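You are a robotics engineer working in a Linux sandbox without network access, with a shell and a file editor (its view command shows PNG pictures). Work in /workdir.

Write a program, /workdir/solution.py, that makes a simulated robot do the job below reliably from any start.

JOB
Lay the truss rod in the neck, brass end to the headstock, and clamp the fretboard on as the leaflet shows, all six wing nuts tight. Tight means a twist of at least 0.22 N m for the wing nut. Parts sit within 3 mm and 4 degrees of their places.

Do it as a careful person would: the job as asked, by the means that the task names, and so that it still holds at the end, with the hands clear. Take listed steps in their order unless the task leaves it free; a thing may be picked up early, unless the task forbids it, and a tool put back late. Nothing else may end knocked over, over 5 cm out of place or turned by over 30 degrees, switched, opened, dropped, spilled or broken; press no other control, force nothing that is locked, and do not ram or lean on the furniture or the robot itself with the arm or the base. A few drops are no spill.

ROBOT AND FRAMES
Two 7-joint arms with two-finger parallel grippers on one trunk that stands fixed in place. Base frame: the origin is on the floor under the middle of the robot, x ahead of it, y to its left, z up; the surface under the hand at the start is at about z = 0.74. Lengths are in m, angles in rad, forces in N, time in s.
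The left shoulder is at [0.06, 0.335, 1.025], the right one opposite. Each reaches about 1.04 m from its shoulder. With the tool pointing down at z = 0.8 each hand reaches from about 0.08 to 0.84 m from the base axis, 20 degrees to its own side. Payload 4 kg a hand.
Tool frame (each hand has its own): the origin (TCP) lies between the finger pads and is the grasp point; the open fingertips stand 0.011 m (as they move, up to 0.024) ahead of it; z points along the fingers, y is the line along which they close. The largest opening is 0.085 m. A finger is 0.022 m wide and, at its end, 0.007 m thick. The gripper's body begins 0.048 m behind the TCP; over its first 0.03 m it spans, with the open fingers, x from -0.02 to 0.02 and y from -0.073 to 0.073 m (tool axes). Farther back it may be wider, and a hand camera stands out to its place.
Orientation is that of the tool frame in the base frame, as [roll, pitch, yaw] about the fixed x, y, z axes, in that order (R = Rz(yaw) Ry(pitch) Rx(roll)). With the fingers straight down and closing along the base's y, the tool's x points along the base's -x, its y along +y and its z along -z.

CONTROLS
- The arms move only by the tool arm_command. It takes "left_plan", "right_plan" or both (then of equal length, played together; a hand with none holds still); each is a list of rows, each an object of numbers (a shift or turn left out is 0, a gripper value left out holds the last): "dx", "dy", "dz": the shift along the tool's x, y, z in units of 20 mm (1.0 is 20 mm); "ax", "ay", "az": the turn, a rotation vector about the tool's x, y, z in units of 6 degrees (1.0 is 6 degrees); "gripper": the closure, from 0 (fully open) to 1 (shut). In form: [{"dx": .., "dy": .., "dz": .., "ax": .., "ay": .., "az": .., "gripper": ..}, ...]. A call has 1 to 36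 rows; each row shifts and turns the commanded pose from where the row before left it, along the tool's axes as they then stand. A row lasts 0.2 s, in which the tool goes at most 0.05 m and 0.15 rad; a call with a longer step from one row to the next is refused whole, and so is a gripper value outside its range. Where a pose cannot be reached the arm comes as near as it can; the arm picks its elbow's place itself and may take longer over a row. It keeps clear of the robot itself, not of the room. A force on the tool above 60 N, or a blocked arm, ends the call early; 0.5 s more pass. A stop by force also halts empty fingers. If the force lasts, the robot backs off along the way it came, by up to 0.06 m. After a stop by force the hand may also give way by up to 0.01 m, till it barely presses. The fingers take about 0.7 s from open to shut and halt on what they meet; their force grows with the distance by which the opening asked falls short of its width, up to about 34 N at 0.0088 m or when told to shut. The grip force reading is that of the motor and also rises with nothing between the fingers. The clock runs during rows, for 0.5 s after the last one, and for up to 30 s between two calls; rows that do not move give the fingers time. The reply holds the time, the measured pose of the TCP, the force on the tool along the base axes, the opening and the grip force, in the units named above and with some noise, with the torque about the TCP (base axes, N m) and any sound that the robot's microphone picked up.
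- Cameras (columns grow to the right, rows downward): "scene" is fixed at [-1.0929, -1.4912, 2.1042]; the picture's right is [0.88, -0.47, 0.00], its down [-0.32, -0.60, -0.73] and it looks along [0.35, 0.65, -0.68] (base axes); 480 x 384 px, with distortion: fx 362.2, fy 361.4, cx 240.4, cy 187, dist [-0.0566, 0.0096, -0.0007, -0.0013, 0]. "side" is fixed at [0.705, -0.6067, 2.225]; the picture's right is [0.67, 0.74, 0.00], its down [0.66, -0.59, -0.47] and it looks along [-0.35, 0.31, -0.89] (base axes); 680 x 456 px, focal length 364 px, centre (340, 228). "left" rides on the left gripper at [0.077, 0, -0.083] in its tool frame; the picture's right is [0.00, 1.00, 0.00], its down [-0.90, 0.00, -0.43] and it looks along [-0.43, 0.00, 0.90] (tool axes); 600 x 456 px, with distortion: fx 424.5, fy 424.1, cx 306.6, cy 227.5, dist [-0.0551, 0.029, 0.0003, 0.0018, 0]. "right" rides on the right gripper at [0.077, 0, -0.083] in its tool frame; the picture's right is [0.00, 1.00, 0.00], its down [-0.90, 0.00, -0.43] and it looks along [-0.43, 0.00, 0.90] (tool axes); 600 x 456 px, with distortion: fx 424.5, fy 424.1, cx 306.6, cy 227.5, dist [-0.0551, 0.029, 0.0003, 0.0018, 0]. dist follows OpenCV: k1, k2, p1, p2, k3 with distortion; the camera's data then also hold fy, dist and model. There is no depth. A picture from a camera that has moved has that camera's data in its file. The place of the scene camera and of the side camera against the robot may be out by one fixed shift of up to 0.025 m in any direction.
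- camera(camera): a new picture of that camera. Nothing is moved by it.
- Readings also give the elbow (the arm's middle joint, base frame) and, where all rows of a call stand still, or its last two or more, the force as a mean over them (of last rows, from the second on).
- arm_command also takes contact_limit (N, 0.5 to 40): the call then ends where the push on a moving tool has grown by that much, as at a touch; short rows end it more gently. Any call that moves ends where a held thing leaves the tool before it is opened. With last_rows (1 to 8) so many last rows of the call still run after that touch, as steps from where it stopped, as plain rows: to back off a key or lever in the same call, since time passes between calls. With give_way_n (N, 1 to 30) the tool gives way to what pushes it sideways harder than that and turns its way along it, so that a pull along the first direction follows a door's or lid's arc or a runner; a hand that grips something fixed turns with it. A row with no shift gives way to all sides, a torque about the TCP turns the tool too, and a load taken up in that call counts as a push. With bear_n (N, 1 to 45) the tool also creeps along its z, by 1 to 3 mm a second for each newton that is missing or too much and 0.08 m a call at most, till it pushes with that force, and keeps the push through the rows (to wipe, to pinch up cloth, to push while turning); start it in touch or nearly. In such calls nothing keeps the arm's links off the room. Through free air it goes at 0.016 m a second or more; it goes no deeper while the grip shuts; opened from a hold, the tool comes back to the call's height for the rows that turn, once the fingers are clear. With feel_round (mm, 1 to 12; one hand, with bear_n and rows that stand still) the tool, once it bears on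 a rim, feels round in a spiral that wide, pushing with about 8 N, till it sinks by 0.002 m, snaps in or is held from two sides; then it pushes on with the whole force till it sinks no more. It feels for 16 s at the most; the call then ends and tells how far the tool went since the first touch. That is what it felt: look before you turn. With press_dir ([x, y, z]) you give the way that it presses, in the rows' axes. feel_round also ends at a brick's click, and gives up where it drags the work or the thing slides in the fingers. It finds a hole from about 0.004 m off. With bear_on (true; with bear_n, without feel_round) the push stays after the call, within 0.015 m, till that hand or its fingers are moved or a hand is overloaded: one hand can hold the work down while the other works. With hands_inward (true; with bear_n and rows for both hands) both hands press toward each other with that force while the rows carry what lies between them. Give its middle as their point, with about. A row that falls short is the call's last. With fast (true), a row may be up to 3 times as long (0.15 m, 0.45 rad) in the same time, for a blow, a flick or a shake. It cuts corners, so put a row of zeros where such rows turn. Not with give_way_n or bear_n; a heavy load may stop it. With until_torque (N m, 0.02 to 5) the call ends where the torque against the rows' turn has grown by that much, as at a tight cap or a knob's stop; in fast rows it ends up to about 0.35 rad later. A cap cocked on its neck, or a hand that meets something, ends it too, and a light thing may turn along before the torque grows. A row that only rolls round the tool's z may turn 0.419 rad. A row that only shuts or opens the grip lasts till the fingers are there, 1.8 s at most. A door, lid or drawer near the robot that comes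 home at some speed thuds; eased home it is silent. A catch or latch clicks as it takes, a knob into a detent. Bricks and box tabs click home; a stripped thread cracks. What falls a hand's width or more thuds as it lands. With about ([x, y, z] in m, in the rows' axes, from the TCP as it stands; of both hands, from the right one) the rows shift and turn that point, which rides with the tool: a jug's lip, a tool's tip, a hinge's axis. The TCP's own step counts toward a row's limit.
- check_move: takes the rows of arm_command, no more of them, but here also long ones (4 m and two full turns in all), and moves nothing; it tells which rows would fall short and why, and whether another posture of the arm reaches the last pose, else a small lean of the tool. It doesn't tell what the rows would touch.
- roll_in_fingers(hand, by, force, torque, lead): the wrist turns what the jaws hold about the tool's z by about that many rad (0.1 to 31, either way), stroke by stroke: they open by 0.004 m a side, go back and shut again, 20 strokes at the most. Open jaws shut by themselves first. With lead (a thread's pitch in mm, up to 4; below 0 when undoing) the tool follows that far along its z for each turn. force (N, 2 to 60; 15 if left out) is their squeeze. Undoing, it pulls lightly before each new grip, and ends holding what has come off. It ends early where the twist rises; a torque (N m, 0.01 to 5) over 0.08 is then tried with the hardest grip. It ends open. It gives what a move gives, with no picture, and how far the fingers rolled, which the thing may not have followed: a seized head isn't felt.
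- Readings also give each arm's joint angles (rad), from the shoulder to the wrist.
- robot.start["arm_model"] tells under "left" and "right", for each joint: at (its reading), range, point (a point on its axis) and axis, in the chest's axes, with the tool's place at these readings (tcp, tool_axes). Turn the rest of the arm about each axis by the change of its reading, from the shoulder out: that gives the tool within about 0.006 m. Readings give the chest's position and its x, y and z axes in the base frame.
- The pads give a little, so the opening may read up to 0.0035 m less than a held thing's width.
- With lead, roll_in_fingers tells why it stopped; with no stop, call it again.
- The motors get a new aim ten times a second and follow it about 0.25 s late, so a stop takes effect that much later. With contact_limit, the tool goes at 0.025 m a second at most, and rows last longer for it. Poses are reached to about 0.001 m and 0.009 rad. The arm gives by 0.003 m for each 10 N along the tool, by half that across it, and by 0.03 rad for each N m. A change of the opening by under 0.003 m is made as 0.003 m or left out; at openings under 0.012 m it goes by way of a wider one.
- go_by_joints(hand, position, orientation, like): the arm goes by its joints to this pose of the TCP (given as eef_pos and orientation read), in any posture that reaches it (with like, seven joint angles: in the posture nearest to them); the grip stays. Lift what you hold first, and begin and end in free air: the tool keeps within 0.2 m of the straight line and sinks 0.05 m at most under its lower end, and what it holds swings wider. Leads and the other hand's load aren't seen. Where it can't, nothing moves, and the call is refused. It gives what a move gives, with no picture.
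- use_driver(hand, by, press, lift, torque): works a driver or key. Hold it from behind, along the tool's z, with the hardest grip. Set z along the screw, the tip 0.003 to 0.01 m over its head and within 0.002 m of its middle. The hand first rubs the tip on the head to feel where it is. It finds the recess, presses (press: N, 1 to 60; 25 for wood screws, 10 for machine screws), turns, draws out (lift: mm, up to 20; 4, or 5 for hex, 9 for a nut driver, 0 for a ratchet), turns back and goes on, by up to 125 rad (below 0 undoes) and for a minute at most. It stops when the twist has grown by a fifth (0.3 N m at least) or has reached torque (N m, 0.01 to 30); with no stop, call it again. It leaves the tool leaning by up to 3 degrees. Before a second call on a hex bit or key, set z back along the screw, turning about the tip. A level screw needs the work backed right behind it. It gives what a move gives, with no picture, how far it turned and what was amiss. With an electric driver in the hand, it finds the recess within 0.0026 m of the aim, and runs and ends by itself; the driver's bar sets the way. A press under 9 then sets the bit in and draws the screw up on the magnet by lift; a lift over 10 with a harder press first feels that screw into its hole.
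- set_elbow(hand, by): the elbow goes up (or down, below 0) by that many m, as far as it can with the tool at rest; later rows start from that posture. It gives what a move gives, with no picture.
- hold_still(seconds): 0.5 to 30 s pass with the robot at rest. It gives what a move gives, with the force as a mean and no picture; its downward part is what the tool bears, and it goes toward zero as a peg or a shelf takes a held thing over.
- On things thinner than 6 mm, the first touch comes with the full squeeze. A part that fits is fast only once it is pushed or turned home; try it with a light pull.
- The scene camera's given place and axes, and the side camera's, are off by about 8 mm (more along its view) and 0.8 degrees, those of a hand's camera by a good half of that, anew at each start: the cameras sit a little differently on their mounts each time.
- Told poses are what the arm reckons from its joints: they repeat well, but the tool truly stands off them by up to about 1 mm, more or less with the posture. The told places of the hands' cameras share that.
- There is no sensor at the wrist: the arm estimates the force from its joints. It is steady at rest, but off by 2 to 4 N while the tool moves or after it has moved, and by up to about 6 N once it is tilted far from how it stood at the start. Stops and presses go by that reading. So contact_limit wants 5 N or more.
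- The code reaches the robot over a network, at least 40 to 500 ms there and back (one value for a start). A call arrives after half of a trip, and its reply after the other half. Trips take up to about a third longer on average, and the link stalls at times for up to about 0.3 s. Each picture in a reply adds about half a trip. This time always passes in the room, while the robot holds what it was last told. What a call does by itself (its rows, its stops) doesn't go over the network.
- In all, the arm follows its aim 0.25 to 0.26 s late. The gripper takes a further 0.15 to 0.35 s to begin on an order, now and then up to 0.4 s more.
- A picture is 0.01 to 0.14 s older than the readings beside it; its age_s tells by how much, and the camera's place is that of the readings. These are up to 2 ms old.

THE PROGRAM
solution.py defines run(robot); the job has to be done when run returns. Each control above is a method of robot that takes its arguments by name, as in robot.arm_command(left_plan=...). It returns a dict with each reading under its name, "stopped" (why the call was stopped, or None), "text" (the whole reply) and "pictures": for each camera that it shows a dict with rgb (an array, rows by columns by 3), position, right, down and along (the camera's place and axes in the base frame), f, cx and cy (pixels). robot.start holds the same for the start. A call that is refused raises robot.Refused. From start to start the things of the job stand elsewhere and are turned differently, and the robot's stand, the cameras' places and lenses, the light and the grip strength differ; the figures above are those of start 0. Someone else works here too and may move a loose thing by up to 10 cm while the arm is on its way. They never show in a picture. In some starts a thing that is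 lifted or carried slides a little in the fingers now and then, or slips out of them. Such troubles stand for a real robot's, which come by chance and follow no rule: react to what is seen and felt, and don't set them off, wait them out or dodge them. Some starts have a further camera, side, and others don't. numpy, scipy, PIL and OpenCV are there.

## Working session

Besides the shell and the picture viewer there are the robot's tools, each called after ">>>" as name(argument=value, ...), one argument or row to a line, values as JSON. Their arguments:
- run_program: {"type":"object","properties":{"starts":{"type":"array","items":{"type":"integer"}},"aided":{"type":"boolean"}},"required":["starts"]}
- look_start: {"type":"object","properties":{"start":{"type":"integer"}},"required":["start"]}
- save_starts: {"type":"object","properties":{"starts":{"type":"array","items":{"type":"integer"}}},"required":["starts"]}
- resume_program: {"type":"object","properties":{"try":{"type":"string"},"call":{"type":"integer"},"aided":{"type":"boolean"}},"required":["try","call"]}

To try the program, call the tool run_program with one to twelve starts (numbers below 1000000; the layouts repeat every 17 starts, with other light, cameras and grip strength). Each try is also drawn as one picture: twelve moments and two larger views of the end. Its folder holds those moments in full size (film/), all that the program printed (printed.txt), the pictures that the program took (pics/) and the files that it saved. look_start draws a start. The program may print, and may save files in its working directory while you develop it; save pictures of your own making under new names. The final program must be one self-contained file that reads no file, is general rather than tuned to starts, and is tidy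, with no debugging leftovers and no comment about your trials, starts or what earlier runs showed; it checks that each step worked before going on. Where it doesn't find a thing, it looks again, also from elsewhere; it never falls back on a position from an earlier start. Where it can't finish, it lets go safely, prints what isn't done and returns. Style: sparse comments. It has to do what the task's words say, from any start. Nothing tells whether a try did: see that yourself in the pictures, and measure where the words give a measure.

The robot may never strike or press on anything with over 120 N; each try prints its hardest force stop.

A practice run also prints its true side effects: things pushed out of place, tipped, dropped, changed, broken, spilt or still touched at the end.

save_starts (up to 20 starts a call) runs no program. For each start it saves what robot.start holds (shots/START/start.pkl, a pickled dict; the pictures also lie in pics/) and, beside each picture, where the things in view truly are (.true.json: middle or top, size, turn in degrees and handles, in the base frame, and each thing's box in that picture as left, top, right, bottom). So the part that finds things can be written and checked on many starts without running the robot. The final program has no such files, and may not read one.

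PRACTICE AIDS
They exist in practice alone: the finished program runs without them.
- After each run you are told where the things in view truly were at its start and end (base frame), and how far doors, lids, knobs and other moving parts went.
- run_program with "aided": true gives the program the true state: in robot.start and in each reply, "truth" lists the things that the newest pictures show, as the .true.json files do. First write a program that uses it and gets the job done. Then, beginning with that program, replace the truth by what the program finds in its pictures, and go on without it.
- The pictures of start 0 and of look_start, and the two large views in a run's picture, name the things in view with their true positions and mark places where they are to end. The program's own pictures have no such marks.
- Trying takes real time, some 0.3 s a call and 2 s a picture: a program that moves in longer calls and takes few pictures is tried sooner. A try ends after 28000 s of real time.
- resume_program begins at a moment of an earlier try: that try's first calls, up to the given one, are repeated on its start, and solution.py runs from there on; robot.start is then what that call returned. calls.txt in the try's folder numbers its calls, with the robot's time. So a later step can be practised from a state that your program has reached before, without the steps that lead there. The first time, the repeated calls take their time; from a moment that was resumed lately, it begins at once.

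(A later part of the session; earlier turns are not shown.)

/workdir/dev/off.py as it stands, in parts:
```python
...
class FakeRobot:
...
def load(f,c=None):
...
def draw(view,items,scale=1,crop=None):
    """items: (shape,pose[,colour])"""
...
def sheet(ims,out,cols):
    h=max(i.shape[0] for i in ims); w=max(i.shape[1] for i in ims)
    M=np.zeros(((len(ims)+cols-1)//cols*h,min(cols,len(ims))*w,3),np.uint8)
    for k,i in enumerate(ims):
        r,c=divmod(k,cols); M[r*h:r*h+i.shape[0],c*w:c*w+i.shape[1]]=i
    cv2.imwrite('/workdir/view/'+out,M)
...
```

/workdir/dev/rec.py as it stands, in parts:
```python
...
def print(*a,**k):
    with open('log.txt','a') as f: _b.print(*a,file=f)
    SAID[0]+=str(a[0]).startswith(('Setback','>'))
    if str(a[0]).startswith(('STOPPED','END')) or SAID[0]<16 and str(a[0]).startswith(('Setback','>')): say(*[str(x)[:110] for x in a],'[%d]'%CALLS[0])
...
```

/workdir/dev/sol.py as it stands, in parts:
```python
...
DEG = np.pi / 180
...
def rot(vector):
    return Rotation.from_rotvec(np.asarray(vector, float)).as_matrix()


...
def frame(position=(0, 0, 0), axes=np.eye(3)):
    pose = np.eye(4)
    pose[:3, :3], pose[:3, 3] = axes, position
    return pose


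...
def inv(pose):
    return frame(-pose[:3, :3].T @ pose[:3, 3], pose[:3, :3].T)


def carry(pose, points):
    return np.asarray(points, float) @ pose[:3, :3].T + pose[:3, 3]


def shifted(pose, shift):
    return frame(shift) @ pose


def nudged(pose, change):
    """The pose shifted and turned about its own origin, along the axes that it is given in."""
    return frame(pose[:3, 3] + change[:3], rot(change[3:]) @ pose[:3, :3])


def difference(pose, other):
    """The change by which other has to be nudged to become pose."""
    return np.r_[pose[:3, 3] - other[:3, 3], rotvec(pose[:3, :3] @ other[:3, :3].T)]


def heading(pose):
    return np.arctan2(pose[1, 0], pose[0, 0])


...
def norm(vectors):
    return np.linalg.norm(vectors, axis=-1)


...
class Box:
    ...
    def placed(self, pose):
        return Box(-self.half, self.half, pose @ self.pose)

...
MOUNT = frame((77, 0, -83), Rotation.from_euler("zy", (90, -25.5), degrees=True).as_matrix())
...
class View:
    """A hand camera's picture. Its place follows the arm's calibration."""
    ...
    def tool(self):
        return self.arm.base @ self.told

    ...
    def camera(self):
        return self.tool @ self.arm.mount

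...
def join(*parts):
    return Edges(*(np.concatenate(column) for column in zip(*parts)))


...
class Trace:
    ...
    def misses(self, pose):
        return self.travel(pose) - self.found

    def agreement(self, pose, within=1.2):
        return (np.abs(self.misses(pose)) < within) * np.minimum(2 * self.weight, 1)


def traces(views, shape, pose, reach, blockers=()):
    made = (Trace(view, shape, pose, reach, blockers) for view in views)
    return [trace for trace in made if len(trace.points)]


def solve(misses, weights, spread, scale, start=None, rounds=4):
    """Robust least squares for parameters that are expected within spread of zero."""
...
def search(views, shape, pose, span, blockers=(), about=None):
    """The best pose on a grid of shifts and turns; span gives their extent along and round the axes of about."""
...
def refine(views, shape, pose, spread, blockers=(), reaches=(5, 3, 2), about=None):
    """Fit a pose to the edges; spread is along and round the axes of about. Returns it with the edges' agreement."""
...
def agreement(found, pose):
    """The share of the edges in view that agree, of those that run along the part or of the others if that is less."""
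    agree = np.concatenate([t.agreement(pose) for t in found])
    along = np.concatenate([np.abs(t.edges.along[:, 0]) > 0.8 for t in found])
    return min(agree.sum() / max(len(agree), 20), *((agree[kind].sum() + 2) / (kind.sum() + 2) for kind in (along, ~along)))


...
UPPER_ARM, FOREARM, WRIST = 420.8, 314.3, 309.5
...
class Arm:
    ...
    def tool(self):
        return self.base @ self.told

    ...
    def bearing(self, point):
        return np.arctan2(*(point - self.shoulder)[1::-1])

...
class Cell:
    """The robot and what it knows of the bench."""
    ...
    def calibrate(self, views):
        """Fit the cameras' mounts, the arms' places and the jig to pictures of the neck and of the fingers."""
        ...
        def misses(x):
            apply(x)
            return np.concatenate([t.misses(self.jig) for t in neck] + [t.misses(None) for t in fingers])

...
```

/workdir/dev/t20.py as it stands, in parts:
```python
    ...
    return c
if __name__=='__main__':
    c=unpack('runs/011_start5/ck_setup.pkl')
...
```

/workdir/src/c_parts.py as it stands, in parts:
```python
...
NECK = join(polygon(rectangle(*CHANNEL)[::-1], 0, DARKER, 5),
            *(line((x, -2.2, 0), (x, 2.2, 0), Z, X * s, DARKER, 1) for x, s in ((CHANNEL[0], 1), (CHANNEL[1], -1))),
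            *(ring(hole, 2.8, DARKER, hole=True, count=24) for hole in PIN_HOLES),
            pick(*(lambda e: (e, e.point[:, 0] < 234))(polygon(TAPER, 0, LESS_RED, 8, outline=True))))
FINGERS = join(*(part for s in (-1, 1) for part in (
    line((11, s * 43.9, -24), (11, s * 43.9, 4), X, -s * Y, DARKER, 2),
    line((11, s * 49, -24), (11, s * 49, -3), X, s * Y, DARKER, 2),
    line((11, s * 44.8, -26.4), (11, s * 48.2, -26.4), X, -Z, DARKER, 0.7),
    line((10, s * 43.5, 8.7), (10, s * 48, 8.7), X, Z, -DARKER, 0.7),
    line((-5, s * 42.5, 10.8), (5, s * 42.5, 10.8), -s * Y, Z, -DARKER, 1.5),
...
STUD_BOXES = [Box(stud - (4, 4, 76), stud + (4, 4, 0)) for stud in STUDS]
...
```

```bash
cd /workdir && head -12 runs/061_start15/log.txt | cut -c1-220; cat > dev/t70.py <<'E'
from off import *
run='runs/'+sys.argv[1]
ck=pickle.load(open(run+'/ck_00.pkl','rb')); jig=ck['cell']['jig']; print('jig',jig[:3,3],heading(jig)/DEG)
c=Cell(FakeRobot())
for n,a in ck['arms'].items():
    arm=getattr(c,n); arm.base,arm.mount,arm.bench_colour=a['base'],a['mount'],a['bench_colour']
    print(n,'mount',difference(arm.mount,MOUNT)*[1,1,1,57,57,57],'base',difference(arm.base@frame(jig[:3,3]),frame(jig[:3,3]))*[1,1,1,57,57,57])
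for f in sorted(glob.glob(run+'/v*.pkl')):
    if int(f[-8:-4])>int(sys.argv[2]): break
    v=load(f,c)[1][0]; ts=traces([v],NECK,jig,2)
    if not ts: continue
    p=search([v],NECK,jig,(12,8,0,0,0,.01)); p,s=refine([v],NECK,p,(3,3,3,.002,.01,.003))
    print(f[-8:-4],v.arm.name,'n',len(ts[0].points),'as is %.2f fit %.2f'%(agreement(ts,jig),s),(inv(jig)@p)[:3,3].round(1),'cam',carry(inv(jig),v.camera[:3,3]).round(),'yaw %.0f'%(heading(v.tool)/DEG))
E
python3 dev/t70.py 061_start15 130
```

```text
## step -1 set_up call 0 t=0
   [54] stock boar(557,-369,746) rod(764,237,744) fret(701,288,760) caul(682,-284,751) bar(917,-379,746) bar(800,-325,746) bar(751,-128,746) pin(601,-397,765) pin(601,-341,765) nut(586,-295,751) nut(531,-292,751) nut(782
## step 0 lay_rod call 55 t=98
  [58] take truss rod [764.97 238.48 749.05] yaw 90.1 tilt 0.0 left: width 6 open 18 lean 0 twist 1.5 stretch 711 cost 1.5 -> goal tilt 0 lean 0 twist 1.0
     got width 6.0
   [73] in hand, 3 views: share 1.00 slid 3.4 [ 2.8 -0.2 -1.2 -0.   0.  -0.2]
   [91] seated truss rod False share 0.31 off 4.7 [ 0.1  0.3  3.7  0.3 -0.   0. ]
Setback: the truss rod does not lie in its place.
   [94] seated truss rod False share 0.57 off 5.2 [ 0.1  0.5  4.3  0.2 -0.   0. ]
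   [120] stock boar(556,-369,746) rod(557,15,792) fret(700,287,760) caul(682,-284,751) bar(916,-379,745) bar(800,-325,745) bar(751,-128,745) pin(601,-397,765) pin(601,-341,765) nut(781,-241,751) nut(398,-432,751) nut(439
   [128] locate truss rod True share 0.92 at [558.  16. 779.] moved 13.8
> drag truss rod False from [558.  16. 779.] to [558.  16. 779.]
jig [556.63   5.92 787.08] 89.9933961916075
left mount [ 2.89 -4.09 -7.5  -0.52  0.19 -0.43] base [0.32 0.02 0.46 0.08 0.   0.08]
right mount [ 4.37  2.45  0.5  -0.39  0.24  0.1 ] base [-0.33 -0.02  0.28 -0.05  0.   -0.08]
0005 left n 109 as is 0.08 fit 1.00 [ 0.2 -2.  -0.5] cam [ 298. -133.  491.] yaw -3
0008 left n 155 as is 0.06 fit 1.00 [ 0.8 -2.1 -0.7] cam [275. -31. 449.] yaw -6
0013 right n 116 as is 0.81 fit 1.00 [-0.1 -1.  -0.3] cam [-309. -137.  485.] yaw 3
0016 right n 145 as is 0.85 fit 1.00 [ 0.2 -0.6  0.4] cam [-286.  -32.  442.] yaw 6
0019 right n 108 as is 1.00 fit 1.00 [0.  0.3 1.2] cam [-102.   41.  186.] yaw 115
0022 right n 172 as is 1.00 fit 1.00 [-0.1 -0.2  0.8] cam [ 92.  17. 227.] yaw 107
0025 right n 212 as is 1.00 fit 1.00 [0.2 0.2 0.1] cam [ 44.  -0. 213.] yaw 38
0028 right n 166 as is 0.99 fit 1.00 [ 0.2  0.3 -1.3] cam [-144. -137.  297.] yaw 17
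0031 right n 152 as is 1.00 fit 1.00 [-0.  -0.1  0.8] cam [-195.  -17.  209.] yaw -17
0034 right n 158 as is 1.00 fit 1.00 [-0.4 -0.1  0.9] cam [-286.    1.  198.] yaw -86
0039 left n 94 as is 0.32 fit 1.00 [0.5 0.3 0.7] cam [123.  33. 193.] yaw -111
0042 left n 177 as is 1.00 fit 1.00 [-0.2 -0.1  0.2] cam [-107.   14.  234.] yaw -107
0045 left n 194 as is 0.85 fit 1.00 [-0.2  0.2  0.3] cam [-57.   2. 219.] yaw -38
0048 left n 155 as is 0.89 fit 1.00 [ 0.5 -0.5 -1.1] cam [ 179. -138.  305.] yaw -14
0051 left n 133 as is 0.77 fit 1.00 [-0.4  0.1  0.7] cam [220. -13. 216.] yaw 21
0054 left n 156 as is 0.45 fit 1.00 [ 0.7 -0.2 -0.1] cam [307.   8. 207.] yaw 89
0058 left n 1 as is 0.00 fit 0.05 [-0.  -1.6 -0. ] cam [ 179. -173.  360.] yaw 61
0067 left n 71 as is 0.41 fit 0.43 [ 0.  -6.2  0.1] cam [-56.  -3. 131.] yaw -90
0070 right n 152 as is 0.41 fit 0.37 [ 0.3  1.5 -1.1] cam [-239. -103.  145.] yaw -28
0073 right n 163 as is 0.44 fit 0.69 [-0.3 -0.9  1.3] cam [-180.   -4.  195.] yaw 41
0091 left n 292 as is 0.08 fit 0.92 [ 3.9 -1.4  1. ] cam [-32. 214. 321.] yaw -170
0094 left n 292 as is 0.07 fit 0.88 [ 4.1 -1.2  0.6] cam [-14. 112. 371.] yaw -170
0097 left n 147 as is 0.65 fit 1.00 [ 0.  -1.   1.3] cam [ 51.  27. 364.] yaw -31
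0100 left n 105 as is 0.17 fit 0.99 [-0.7 -2.1 -0.5] cam [ 116. -245.  388.] yaw -16
0111 right n 174 as is 0.75 fit 0.79 [ 0.5 -0.3  1.3] cam [-60.  25. 356.] yaw 31
0114 right n 78 as is 0.45 fit 1.00 [ 0.1 -1.4  0.4] cam [-125. -248.  381.] yaw 16
0120 right n 1 as is 0.05 fit 0.05 [-0.  -0.4 -0. ] cam [-520.   16.  356.] yaw -20
0125 left n 233 as is 0.18 fit 0.79 [-0.2 -1.8  0.5] cam [-21. -53. 408.] yaw -33
0128 left n 292 as is 0.22 fit 0.84 [ 0.8 -2.3 -2. ] cam [ 248. -140.  304.] yaw 59
```

```bash
cd /workdir && cat > dev/t71.py <<'E'
from off import *
def cal_views(run):
    ck=pickle.load(open(run+'/ck_00.pkl','rb')); c=Cell(FakeRobot())
    for n,a in ck['arms'].items():
        arm=getattr(c,n); arm.base,arm.mount,arm.bench_colour=a['base'],a['mount'],a['bench_colour']
    c.jig=ck['cell']['jig']; fs=[f for f in sorted(glob.glob(run+'/v*.pkl')) if int(f[-8:-4])<ck['calls']]
    vs=[]; first=None
    for f in fs:
        _,v,d=load(f,c)
        if d['jig'] is not None:
            vs+=v; first=d['jig'] if first is None else first
    return c,vs,first
def report(c,vs):
    out=[]
    for arm in c.arms:
        own=[v for v in vs if v.arm is arm]; n=traces(own,NECK,c.jig,2); f=traces(own,FINGERS,None,6)
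        m=np.concatenate([t.misses(c.jig)[t.weight>.5] for t in n]); fm=np.concatenate([t.misses(None)[t.weight>.5] for t in f])
        out.append('%s %s neck %.2f med %.2f fing %.2f'%(arm.name[0],(difference(arm.mount,MOUNT)*[1,1,1,57,57,57]).round(1),agreement(n,c.jig),np.median(abs(m)),np.median(abs(fm))))
    return out
if __name__=='__main__':
    for run in [r for p in sys.argv[1:] for r in sorted(glob.glob('runs/'+p))]:
        try: c,vs,first=cal_views(run)
        except Exception as e: continue
        print(run[5:].ljust(12),' | '.join(report(c,vs)))
E
python3 dev/t71.py '0[3-6]*_start15' '061_start*' '060_start*' '050_start*' '044_start*' 2>&1 | cut -c1-170
```

```text
061_start15  l [ 2.9 -4.1 -7.5 -0.5  0.2 -0.4] neck 0.66 med 0.35 fing 0.21 | r [ 4.4  2.5  0.5 -0.4  0.2  0.1] neck 1.00 med 0.35 fing 0.17
061_start11  l [-0.5  3.7  3.1  0.1 -0.   0.1] neck 0.99 med 0.22 fing 0.12 | r [-1.1 -0.7  0.6  0.2 -0.5  0.1] neck 0.93 med 0.21 fing 0.15
061_start14  l [-0.7 -4.5  2.2  0.3 -0.1 -0. ] neck 0.88 med 0.21 fing 0.16 | r [-5.8 -1.6  4.8 -0.3  0.3  0.5] neck 1.00 med 0.21 fing 0.15
061_start15  l [ 2.9 -4.1 -7.5 -0.5  0.2 -0.4] neck 0.66 med 0.35 fing 0.21 | r [ 4.4  2.5  0.5 -0.4  0.2  0.1] neck 1.00 med 0.35 fing 0.17
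061_start16  l [-6.1  1.5 12.3 -0.5 -0.2 -0.7] neck 1.00 med 0.22 fing 0.23 | r [ 2.9  2.1 -4.2  0.3 -0.4  0.3] neck 0.99 med 0.20 fing 0.17
061_start3   l [ 7.6 -1.1 -3.  -0.3  0.  -0.2] neck 0.99 med 0.26 fing 0.17 | r [-3.8  3.6  8.6  0.2  0.4  0.3] neck 1.00 med 0.18 fing 0.26
061_start5   l [ 6.6  2.9 -0.3  0.1 -0.2 -0. ] neck 0.96 med 0.28 fing 0.22 | r [ 0.5 -5.7 -0.3 -0.7  0.4 -0.2] neck 1.00 med 0.16 fing 0.15
061_start6   l [-4.4 -3.9  5.9 -0.2  0.4 -0.1] neck 1.00 med 0.19 fing 0.15 | r [ 0.7  1.1 -9.1 -0.5  0.4  0.7] neck 1.00 med 0.21 fing 0.10
061_start8   l [ 1.6 -2.   1.1  0.1 -0.2 -0.2] neck 0.98 med 0.21 fing 0.13 | r [-2.5 -0.4  0.6 -0.1  0.1 -0.2] neck 1.00 med 0.22 fing 0.17
060_start0   l [ 7.5 -0.5 -2.7  0.1  0.  -0.3] neck 0.96 med 0.23 fing 0.18 | r [ 1.9 -3.1 -2.3 -0.4  0.6 -0.1] neck 1.00 med 0.19 fing 0.19
060_start10  l [-0.4 -3.3 -3.4 -0.1  0.3  0.5] neck 1.00 med 0.16 fing 0.16 | r [-2.4 -0.6  3.8 -0.4  0.1 -0.2] neck 1.00 med 0.20 fing 0.21
060_start12  l [-1.2 -2.5  6.6 -0.2  0.4  0.4] neck 1.00 med 0.20 fing 0.15 | r [-1.3  0.8 -1.7  0.1  0.1  0.4] neck 0.96 med 0.20 fing 0.10
060_start13  l [-0.3  1.1 -0.1 -0.2  0.1  0.3] neck 1.00 med 0.18 fing 0.15 | r [7.1 2.5 0.4 0.3 0.5 0.2] neck 1.00 med 0.19 fing 0.20
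060_start3   l [ 7.6 -1.1 -3.  -0.3  0.  -0.2] neck 1.00 med 0.25 fing 0.16 | r [-3.9  3.3  8.6  0.2  0.4  0.2] neck 1.00 med 0.24 fing 0.26
060_start5   l [ 6.5  2.8 -0.3  0.1 -0.2 -0.1] neck 1.00 med 0.23 fing 0.21 | r [ 0.5 -5.6 -0.4 -0.7  0.5 -0.2] neck 1.00 med 0.24 fing 0.15
060_start6   l [-4.4 -4.   5.9 -0.2  0.4 -0.2] neck 1.00 med 0.21 fing 0.18 | r [ 0.8  1.  -9.1 -0.4  0.3  0.6] neck 1.00 med 0.17 fing 0.11
060_start7   l [ 0.4 -3.2 -0.9  0.   0.7 -0.3] neck 1.00 med 0.20 fing 0.19 | r [-6.7 -1.1  8.2 -0.3 -0.2  0.1] neck 1.00 med 0.18 fing 0.23
050_start44  l [ 2.9  1.9  3.2  0.2 -0.   0. ] neck 1.00 med 0.22 fing 0.16 | r [-0.6  4.3 -6.7 -0.3 -0.5 -0. ] neck 1.00 med 0.20 fing 0.13
050_start45  l [ 1.2 -2.6  1.2 -0.3 -0.1 -0.1] neck 1.00 med 0.17 fing 0.18 | r [ 3.8 -0.6 -5.   0.2  0.4  0.4] neck 0.99 med 0.17 fing 0.12
050_start46  l [-1.7  5.5 -2.2 -0.  -0.  -0.5] neck 0.99 med 0.20 fing 0.17 | r [-3.3 -5.8  1.3  0.3  0.4  0.3] neck 0.94 med 0.26 fing 0.17
050_start47  l [-4.4 -0.7  6.9 -0.2  0.2 -0.5] neck 1.00 med 0.21 fing 0.20 | r [-4.2 -2.5 11.7 -0.   0.2 -0.1] neck 1.00 med 0.18 fing 0.17
050_start48  l [-6.4 -5.7 -0.3  0.  -0.4 -0.1] neck 1.00 med 0.19 fing 0.14 | r [-4.1 -1.   3.5  0.4 -0.2 -0.1] neck 0.79 med 0.18 fing 0.18
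050_start49  l [-3.6  3.6  3.3  0.2  0.1 -0.4] neck 0.97 med 0.20 fing 0.17 | r [-5.3  0.5  4.3 -0.3  0.5  0.2] neck 1.00 med 0.16 fing 0.15
050_start50  l [-4.7  3.4  2.8  0.4  0.2 -0.1] neck 1.00 med 0.18 fing 0.16 | r [-6.3 -5.   2.6 -0.  -0.1 -0.5] neck 1.00 med 0.17 fing 0.22
050_start51  l [ 1.8 -1.9 -3.  -0.1 -0.   0.1] neck 0.96 med 0.25 fing 0.17 | r [-3.6  1.7  5.1 -0.4 -0.4 -0.3] neck 0.95 med 0.23 fing 0.18
050_start52  l [-4.7  2.9  7.2 -0.3  0.2 -0.6] neck 1.00 med 0.17 fing 0.13 | r [ 5.1 -1.4 -9.5 -0.   0.3  0. ] neck 0.91 med 0.25 fing 0.16
050_start53  l [-0.5 -0.6  0.3 -0.1  0.1  0.1] neck 1.00 med 0.20 fing 0.12 | r [-3.  -0.1 -4.3  0.   0.  -0.1] neck 1.00 med 0.16 fing 0.14
050_start54  l [ 0.8  0.3  2.6  0.   0.2 -0.5] neck 1.00 med 0.20 fing 0.16 | r [  2.3   0.1 -10.6   0.2   0.1   0.3] neck 0.95 med 0.18 fing 0.13
050_start55  l [ 3.  -2.4 -6.6 -0.5  0.3 -0. ] neck 1.00 med 0.18 fing 0.16 | r [ 3.1  0.5  0.1  0.2 -0.2  0.2] neck 1.00 med 0.19 fing 0.15
044_start25  l [-0.9 -3.4 -9.4 -0.1 -0.  -0.6] neck 0.88 med 0.20 fing 0.14 | r [-6.3 -1.8  5.  -0.3  0.1 -0. ] neck 1.00 med 0.19 fing 0.12
044_start26  l [ 6.   6.5 -0.7 -0.4  0.5  0.2] neck 1.00 med 0.19 fing 0.18 | r [-3.   1.7  0.1 -0.1  0.1 -0.1] neck 0.99 med 0.26 fing 0.15
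044_start34  l [ 0.2  0.8  2.4  0.2  0.1 -0.3] neck 1.00 med 0.18 fing 0.13 | r [ 1.7  7.  -2.1  0.1  0.3 -0.2] neck 1.00 med 0.19 fing 0.14
044_start35  l [ 1.  -2.8  4.4 -0.3  0.2 -0.3] neck 1.00 med 0.19 fing 0.21 | r [-4.5 -3.6  1.7 -0.2 -0.5  0.6] neck 0.82 med 0.22 fing 0.15
044_start36  l [-0.3  1.4 -4.7  0.2  0.2 -0.2] neck 0.99 med 0.21 fing 0.21 | r [-1.1  3.5  3.4  0.1  0.5 -0.5] neck 0.99 med 0.22 fing 0.19
044_start37  l [-2.7 -1.4  7.6 -0.1  0.3  0.2] neck 1.00 med 0.23 fing 0.15 | r [-2.2  3.6  2.6 -0.8  0.1 -0. ] neck 1.00 med 0.20 fing 0.16
044_start38  l [-2.3  2.8 -0.6 -0.   0.6 -0. ] neck 1.00 med 0.17 fing 0.17 | r [-3.7  0.2 -2.6 -0.3 -0.1 -0.1] neck 1.00 med 0.17 fing 0.14
044_start39  l [ 4.7 -2.1  4.4  0.  -0.1 -0.5] neck 1.00 med 0.18 fing 0.22 | r [ 0.4  3.7 -6.3 -0.4  0.1  0.3] neck 1.00 med 0.17 fing 0.12
044_start40  l [ 4.1  3.   1.6 -0.5  0.   0.2] neck 1.00 med 0.19 fing 0.20 | r [-1.2 -2.6 -6.9 -0.   0.1 -0.2] neck 1.00 med 0.24 fing 0.15
044_start41  l [-2.2 -2.1  2.5 -0.4 -0.   0.2] neck 1.00 med 0.20 fing 0.20 | r [-5.6  4.   5.7 -0.2 -0.5  0. ] neck 0.84 med 0.21 fing 0.14
044_start42  l [ 5.3 -4.  -2.3  0.1  0.4  0. ] neck 1.00 med 0.20 fing 0.14 | r [-0.2 -2.1  2.4 -0.1  0.2 -0. ] neck 1.00 med 0.18 fing 0.16
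044_start43  l [ 1.7 -2.9 -0.7 -0.   0.6  0.3] neck 0.99 med 0.22 fing 0.20 | r [1.2 0.4 4.2 0.4 0.1 0.2] neck 0.76 med 0.25 fing 0.25
```

```bash
cd /workdir && cat > dev/t72.py <<'E'
from t71 import *
run='runs/'+sys.argv[1]
c,vs,first=cal_views(run)
def detail():
    for v in vs:
        t=traces([v],NECK,c.jig,4)[0]; al=np.abs(t.edges.along[:,0])>.8; m=t.misses(c.jig)
        f=traces([v],FINGERS,None,6)[0]; fm=f.misses(None)
        print(v.arm.name[0],'along n%d med %.2f | cross n%d med %.2f max %.1f | fingers med %.2f bad %.2f'%(al.sum(),np.median(abs(m[al])),(~al).sum(),np.median(abs(m[~al])),abs(m[~al]).max(),np.median(abs(fm)),np.mean(abs(fm)>1)))
print(report(c,vs)); detail()
for a in c.arms: a.base,a.mount=np.eye(4),MOUNT
c.jig=first; t0=time.time()
try: c.calibrate(vs)
except Trouble as e: print(e)
print(report(c,vs),time.time()-t0)
ims=[draw(v,[(NECK,c.jig),(FINGERS,None)],1.0) if False else draw(v,[(NECK,c.jig)],1.0) for v in vs if v.arm is c.left]
sheet(ims,'a.png',3)
E
python3 dev/t72.py 061_start15
```

```text
['l [ 2.9 -4.1 -7.5 -0.5  0.2 -0.4] neck 0.66 med 0.35 fing 0.21', 'r [ 4.4  2.5  0.5 -0.4  0.2  0.1] neck 1.00 med 0.35 fing 0.17']
r along n82 med 0.28 | cross n26 med 0.40 max 0.9 | fingers med 0.17 bad 0.00
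numpy/_core/fromnumeric.py:3860: RuntimeWarning: Mean of empty slice.
  return _methods._mean(a, axis=axis, dtype=dtype,
numpy/_core/_methods.py:144: RuntimeWarning: invalid value encountered in scalar divide
  ret = ret.dtype.type(ret / rcount)
Traceback (most recent call last):
  File "/workdir/dev/t72.py", line 9, in <module>
    print(report(c,vs)); detail()
                         ~~~~~~^^
  File "/workdir/dev/t72.py", line 8, in detail
    print(v.arm.name[0],'along n%d med %.2f | cross n%d med %.2f max %.1f | fingers med %.2f bad %.2f'%(al.sum(),np.median(abs(m[al])),(~al).sum(),np.median(abs(m[~al])),abs(m[~al]).max(),np.median(abs(fm)),np.mean(abs(fm)>1)))
                                                                                                                                                                          ~~~~~~~~~~~~~~~^^
ValueError: zero-size array to reduction operation maximum which has no identity
```

View /workdir/view/a.png

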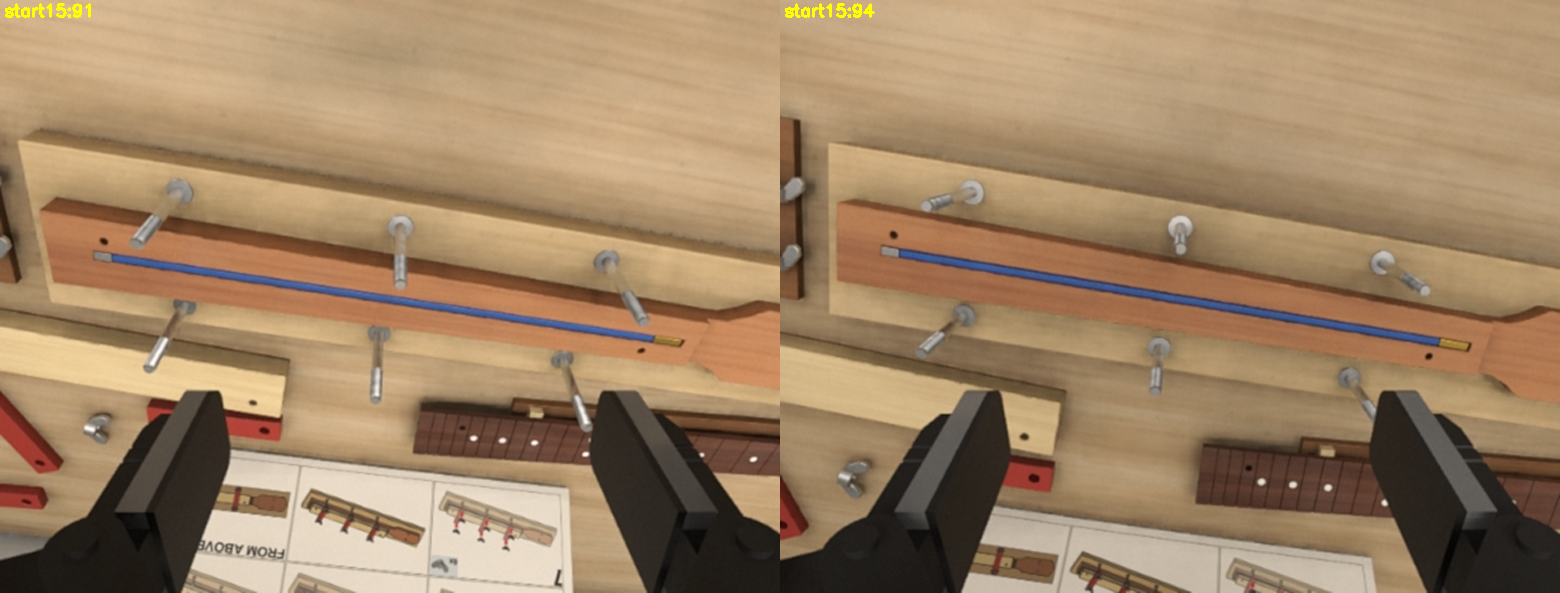

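```bash
cd /workdir && sed -i 's/abs(m\[~al\]).max()/abs(m[~al]).max(initial=0)/' dev/t72.py && python3 -W ignore dev/t72.py 061_start15
```

```text
['l [ 2.9 -4.1 -7.5 -0.5  0.2 -0.4] neck 0.66 med 0.35 fing 0.21', 'r [ 4.4  2.5  0.5 -0.4  0.2  0.1] neck 1.00 med 0.35 fing 0.17']
r along n82 med 0.28 | cross n26 med 0.40 max 0.9 | fingers med 0.17 bad 0.00
r along n172 med 0.40 | cross n0 med nan max 0.0 | fingers med 0.18 bad 0.00
r along n192 med 0.35 | cross n20 med 0.49 max 0.9 | fingers med 0.16 bad 0.02
r along n140 med 0.52 | cross n26 med 0.38 max 0.9 | fingers med 0.16 bad 0.02
r along n126 med 0.23 | cross n26 med 0.15 max 0.6 | fingers med 0.17 bad 0.00
r along n138 med 0.28 | cross n20 med 0.07 max 0.4 | fingers med 0.18 bad 0.00
l along n74 med 0.17 | cross n20 med 1.68 max 2.4 | fingers med 0.22 bad 0.05
l along n177 med 0.27 | cross n0 med nan max 0.0 | fingers med 0.21 bad 0.00
l along n170 med 0.52 | cross n24 med 0.88 max 1.6 | fingers med 0.18 bad 0.01
l along n135 med 0.58 | cross n20 med 0.53 max 0.8 | fingers med 0.19 bad 0.00
l along n113 med 0.21 | cross n20 med 0.89 max 1.4 | fingers med 0.21 bad 0.00
l along n136 med 0.25 | cross n20 med 1.54 max 1.7 | fingers med 0.26 bad 0.00
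['l [ 2.9 -4.1 -7.5 -0.5  0.2 -0.4] neck 0.66 med 0.35 fing 0.21', 'r [ 4.4  2.5  0.5 -0.4  0.2  0.1] neck 1.00 med 0.35 fing 0.17'] 0.7472002506256104
```

View /workdir/view/a.png

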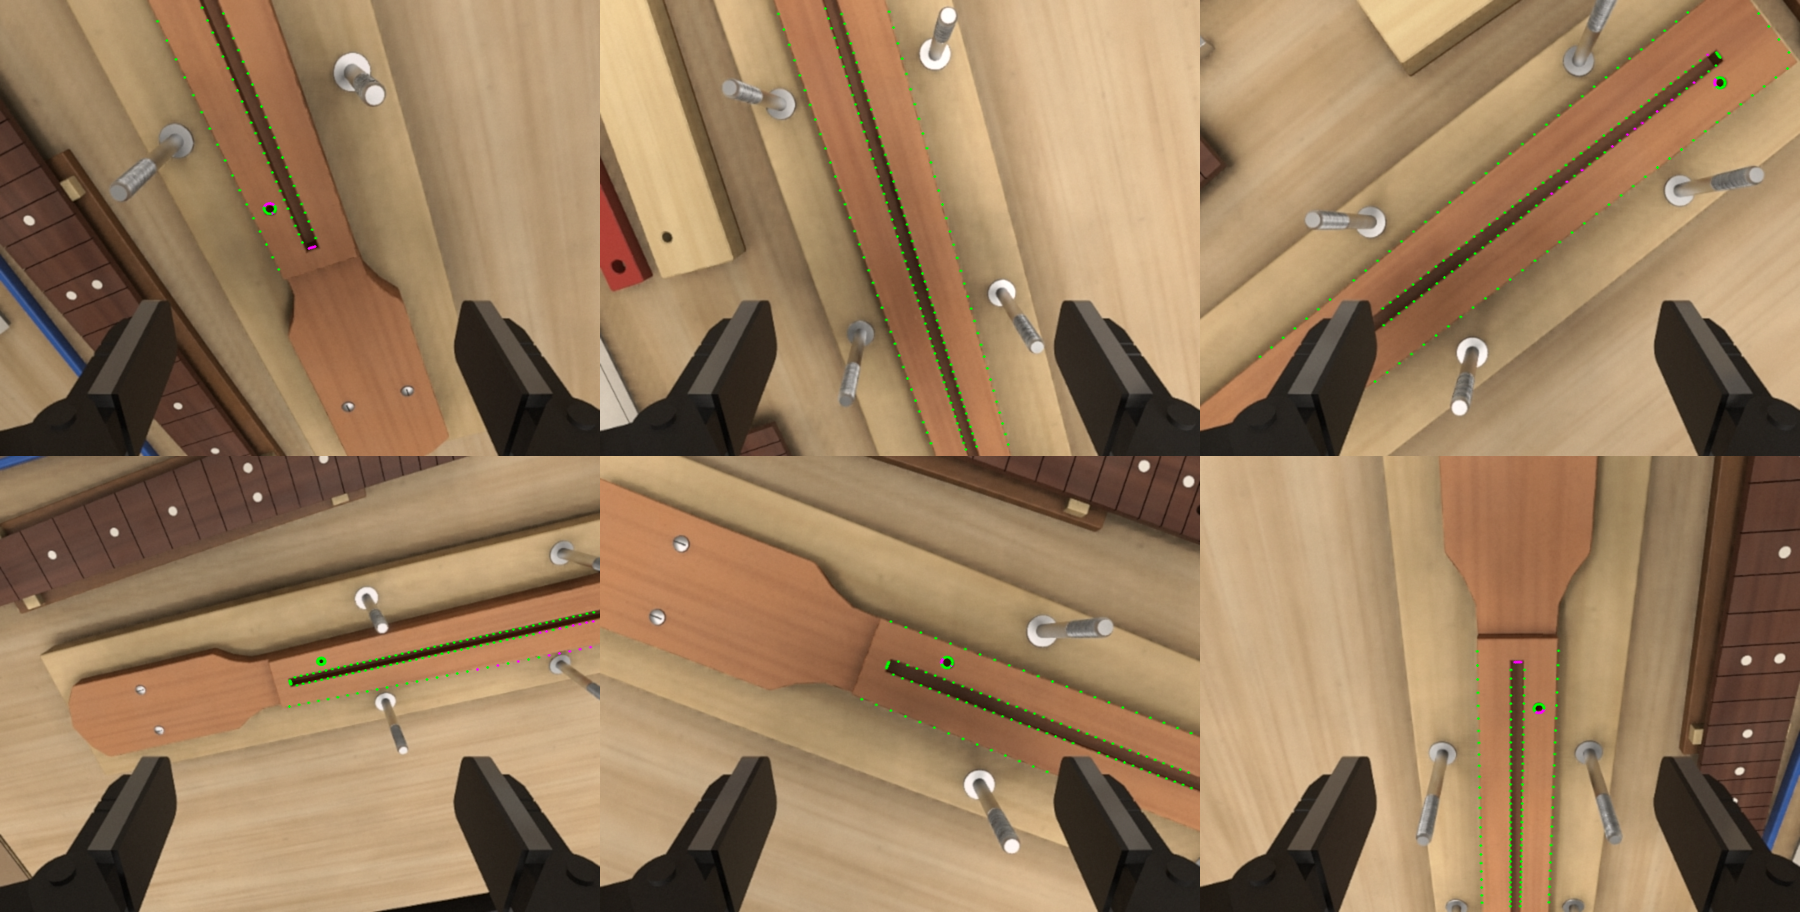

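```bash
cd /workdir && cat > dev/t73.py <<'E'
from t71 import *
import re,multiprocessing as mp
def calibrate(self, views, slack=0.0, fw=0.3):
    for _ in range(3):
        fits = [(view, *refine([view], NECK, search([view], NECK, self.jig, (24, 16, 0, 0, 0, 0.026)), (5, 5, 5, 0.01, 0.01, 0.02))) for view in views]
        changes = [difference(pose, self.jig) for _, pose, share in fits if share > 0.7] or [np.zeros(6)]
        self.jig = nudged(self.jig, np.median(changes, 0) * (1, 1, 0, 0, 0, 1))
        if len(changes) == len(views): break
    first, middle = self.jig, frame(self.jig[:3, 3])
    spread = 2 * [5, 5, 5, 0.01, 0.01, 0.01, 0.4, 0.4, 0.4, 0.001, 0.001, 0.001] + [10, 10, 0.3, 2e-4, 2e-4, 0.03]+[slack]*3*len(views)
    jigs={}
    def apply(x):
        for arm, own in zip(self.arms, x[:24].reshape(2, 12)):
            arm.mount, arm.base = nudged(MOUNT, own[:6]), nudged(middle, own[6:]) @ inv(middle)
        self.jig = nudged(first, x[24:30])
        for v,s in zip(views,x[30:].reshape(-1,3)): jigs[v]=shifted(self.jig,s)
    def misses(x):
        apply(x)
        return np.concatenate([t.misses(jigs[t.view]) for t in neck] + [t.misses(None) for t in fingers])
    neck = [trace for view, pose, share in fits if share > 0.7 for trace in traces([view], NECK, pose, 2)]
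    fingers, x = [], np.zeros(len(spread))
    for scale, reach in ((3, 5), (1.2, 3), (0.7, 2), (0.5, 2)):
        x = solve(misses, np.concatenate([t.weight for t in neck] + [fw * t.weight for t in fingers]), spread, scale, x, 2)
        apply(x)
        neck, fingers = [t for v in views for t in traces([v], NECK, jigs[v], reach)], traces(views, FINGERS, None, 3 * reach)
def one(run):
    try: c,vs,first=cal_views(run)
    except Exception: return
    log=open(run+'/log.txt').read(); ck=pickle.load(open(run+'/ck_00.pkl','rb'))
    sv=[load(f,c)[1][0] for f in sorted(glob.glob(run+'/v*.pkl'))[:4]]
    held=[load(run+'/v%04d.pkl'%int(n),c)[1][0] for n in re.findall(r'\[(\d+)\] seated (?:truss rod|pin) True',log)[:3]+re.findall(r'\[(\d+)\] seated truss rod False',log)[:1]]
    out=[]
    for use,slack,fw in ((0,0,.3),(1,0,.3),(0,.4,.3),(1,.4,.3),(1,.4,.1)):
        for a in c.arms: a.base,a.mount=np.eye(4),MOUNT
        c.jig=first; calibrate(c,vs+sv*use,slack,fw); es=[]
        for v in held:
            hid=[b.placed(c.jig) for b in STUD_BOXES]
            p,s=refine([v],NECK,search([v],NECK,c.jig,(8,5,0,0,0,0),hid),(3,3,0,0,0,.002),hid)
            if s>.5: es.append(norm((inv(c.jig)@p)[:2,3]))
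        out.append((es+[np.nan]*3)[:3]+[abs(c.jig[0,3]-557),abs(c.jig[2,3]-787.5)])
    return run,np.array(out)
if __name__=='__main__':
    runs=[r for p in sys.argv[1:] for r in sorted(glob.glob('runs/'+p))]
    with mp.Pool(2) as pool: R=[r for r in pool.map(one,runs) if r]
    A=np.array([r[1] for r in R])
    for r,a in R:
        if np.nanmax(a[:,:3])>1.7: print(r[5:],a[:,0].round(1),a[:,1].round(1),a[:,2].round(1))
    print('rms\n',np.sqrt(np.nanmean(A**2,0)).round(2),'\nmax\n',np.nanmax(A,0).round(1))
E
time OMP_NUM_THREADS=1 python3 -W ignore dev/t73.py '061_start*' '060_start*' '050_start*' '044_start*'
```

```text
061_start15 [4.2 4.5 3.6 4.4 4.5] [nan nan nan nan nan] [nan nan nan nan nan]
044_start36 [1.8 1.7 1.7 1.6 1.7] [0.4 0.4 0.3 0.3 0.3] [0.4 0.4 0.2 0.2 0.2]
rms
 [[0.93 0.46 0.36 0.48 0.27]
 [0.9  0.49 0.33 0.5  0.19]
 [0.8  0.48 0.32 0.49 0.15]
 [0.85 0.52 0.36 0.51 0.14]
 [0.87 0.51 0.35 0.5  0.14]] 
max
 [[4.2 1.2 0.6 1.3 0.6]
 [4.5 1.2 0.6 1.3 0.5]
 [3.6 1.5 0.7 1.3 0.4]
 [4.4 1.6 0.7 1.4 0.4]
 [4.5 1.6 0.6 1.4 0.4]]
real	2m26.346s
user	4m37.824s
sys	0m1.136s
```

```bash
cd /workdir && python3 - <<'E'
s=open('dev/t73.py').read()
s=s.replace("def calibrate(self, views, slack=0.0, fw=0.3):","""def tool(v):
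    a=v.arm; p=a.base@v.told; w=p[:3,3]-WRIST*p[:3,2]
    t=getattr(a,'tilt',np.zeros(3)); t=rot(Z*a.bearing(w)*getattr(a,'turns',1))@t
    return frame(w,rot(t))@frame(-w)@p
View.tool=property(tool)
def calibrate(self, views, slack=0.0, tw=0.0,turns=1,bt=.4,br=.001):
    fw=.3
    for a in self.arms: a.tilt=np.zeros(3); a.turns=turns""")
s=s.replace("0.4, 0.4, 0.4, 0.001, 0.001, 0.001]","bt,bt,bt,br,br,br]").replace("+[slack]*3*len(views)","+[tw,tw,0]*2+[slack]*3*len(views)")
s=s.replace("for v,s in zip(views,x[30:].reshape(-1,3))","self.left.tilt,self.right.tilt=x[30:36].reshape(2,3)\n        for v,s in zip(views,x[36:].reshape(-1,3))")
s=s.replace("for use,slack,fw in ((0,0,.3),(1,0,.3),(0,.4,.3),(1,.4,.3),(1,.4,.1)):","for use,*args in VARIANTS:").replace("calibrate(c,vs+sv*use,slack,fw); es=[]","calibrate(c,vs+sv*use,*args); es=[]\n        if 'start15' in run: print(use,args,report(c,vs),c.left.tilt*57,c.right.tilt*57)")
s=s.replace("def one(run):","VARIANTS=((0,0,0),(0,0,.003,1),(0,0,.003,0),(1,0,.003,1),(1,.25,.003,1),(1,.25,0,1,1.,.003))\ndef one(run):")
open('dev/t74.py','w').write(s)
E
time OMP_NUM_THREADS=1 python3 -W ignore dev/t74.py '061_start*' '060_start*' '050_start*' '044_start*'
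```

```text
0 [0, 0] ['l [ 2.9 -4.1 -7.5 -0.5  0.2 -0.4] neck 0.66 med 0.35 fing 0.21', 'r [ 4.4  2.5  0.5 -0.4  0.2  0.1] neck 1.00 med 0.35 fing 0.17'] [0. 0. 0.] [0. 0. 0.]
0 [0, 0.003, 1] ['l [ 2.8 -4.  -7.6 -0.5  0.2 -0.4] neck 0.95 med 0.23 fing 0.19', 'r [ 4.3  2.5  0.3 -0.4  0.3  0.1] neck 1.00 med 0.22 fing 0.16'] [-0.15  0.21  0.  ] [0.04 0.21 0.  ]
0 [0, 0.003, 0] ['l [ 2.9 -4.  -7.5 -0.5  0.2 -0.4] neck 0.79 med 0.28 fing 0.19', 'r [ 4.3  2.5  0.3 -0.4  0.3  0.1] neck 1.00 med 0.20 fing 0.16'] [-0.11  0.27  0.  ] [-0.07  0.29  0.  ]
1 [0, 0.003, 1] ['l [ 3.  -4.1 -7.5 -0.5  0.1 -0.4] neck 0.84 med 0.30 fing 0.21', 'r [ 4.4  2.5  0.4 -0.4  0.2  0.2] neck 0.85 med 0.24 fing 0.15'] [-0.06  0.27  0.  ] [0.02 0.24 0.  ]
1 [0.25, 0.003, 1] ['l [ 3.2 -3.9 -7.4 -0.5  0.  -0.4] neck 0.89 med 0.55 fing 0.16', 'r [ 4.4  2.6  0.5 -0.4  0.2  0.2] neck 0.90 med 0.27 fing 0.14'] [-0.13  0.12  0.  ] [-0.04  0.16  0.  ]
1 [0.25, 0, 1, 1.0, 0.003] ['l [ 3.3 -4.  -7.3 -0.5 -0.1 -0.4] neck 0.80 med 0.63 fing 0.18', 'r [ 4.6  2.4  0.6 -0.4  0.1  0.1] neck 0.97 med 0.47 fing 0.14'] [0. 0. 0.] [0. 0. 0.]
061_start15 [4.2 4.2 2.9 5.  4.  4.5] [nan nan nan nan nan nan] [nan nan nan nan nan nan]
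050_start46 [0.9 1.3 2.1 1.3 1.1 0.1] [0.4 0.2 0.4 0.2 0.3 0.2] [0.1 0.1 0.1 0.1 0.4 0.4]
050_start47 [1.1 1.7 1.5 1.6 1.7 0.9] [0.3 0.4 0.4 0.4 0.5 0.3] [0.5 0.4 0.5 0.4 0.6 0.5]
044_start36 [1.8 1.7 2.  1.6 1.4 1.7] [0.4 0.3 0.3 0.4 0.3 0.3] [0.4 0.4 0.4 0.4 0.2 0.4]
rms
 [[0.93 0.46 0.36 0.48 0.27]
 [0.97 0.46 0.34 0.71 0.25]
 [0.92 0.46 0.34 0.94 0.22]
 [1.02 0.49 0.33 0.73 0.21]
 [0.83 0.49 0.32 0.57 0.16]
 [0.87 0.5  0.34 0.51 0.05]] 
max
 [[4.2 1.2 0.6 1.3 0.6]
 [4.2 1.2 0.6 2.  0.6]
 [2.9 1.2 0.6 2.4 0.6]
 [5.  1.2 0.6 2.1 0.5]
 [4.  1.5 0.6 1.4 0.4]
 [4.5 1.4 0.5 1.4 0.1]]
real	3m26.406s
user	6m34.962s
sys	0m1.084s
```

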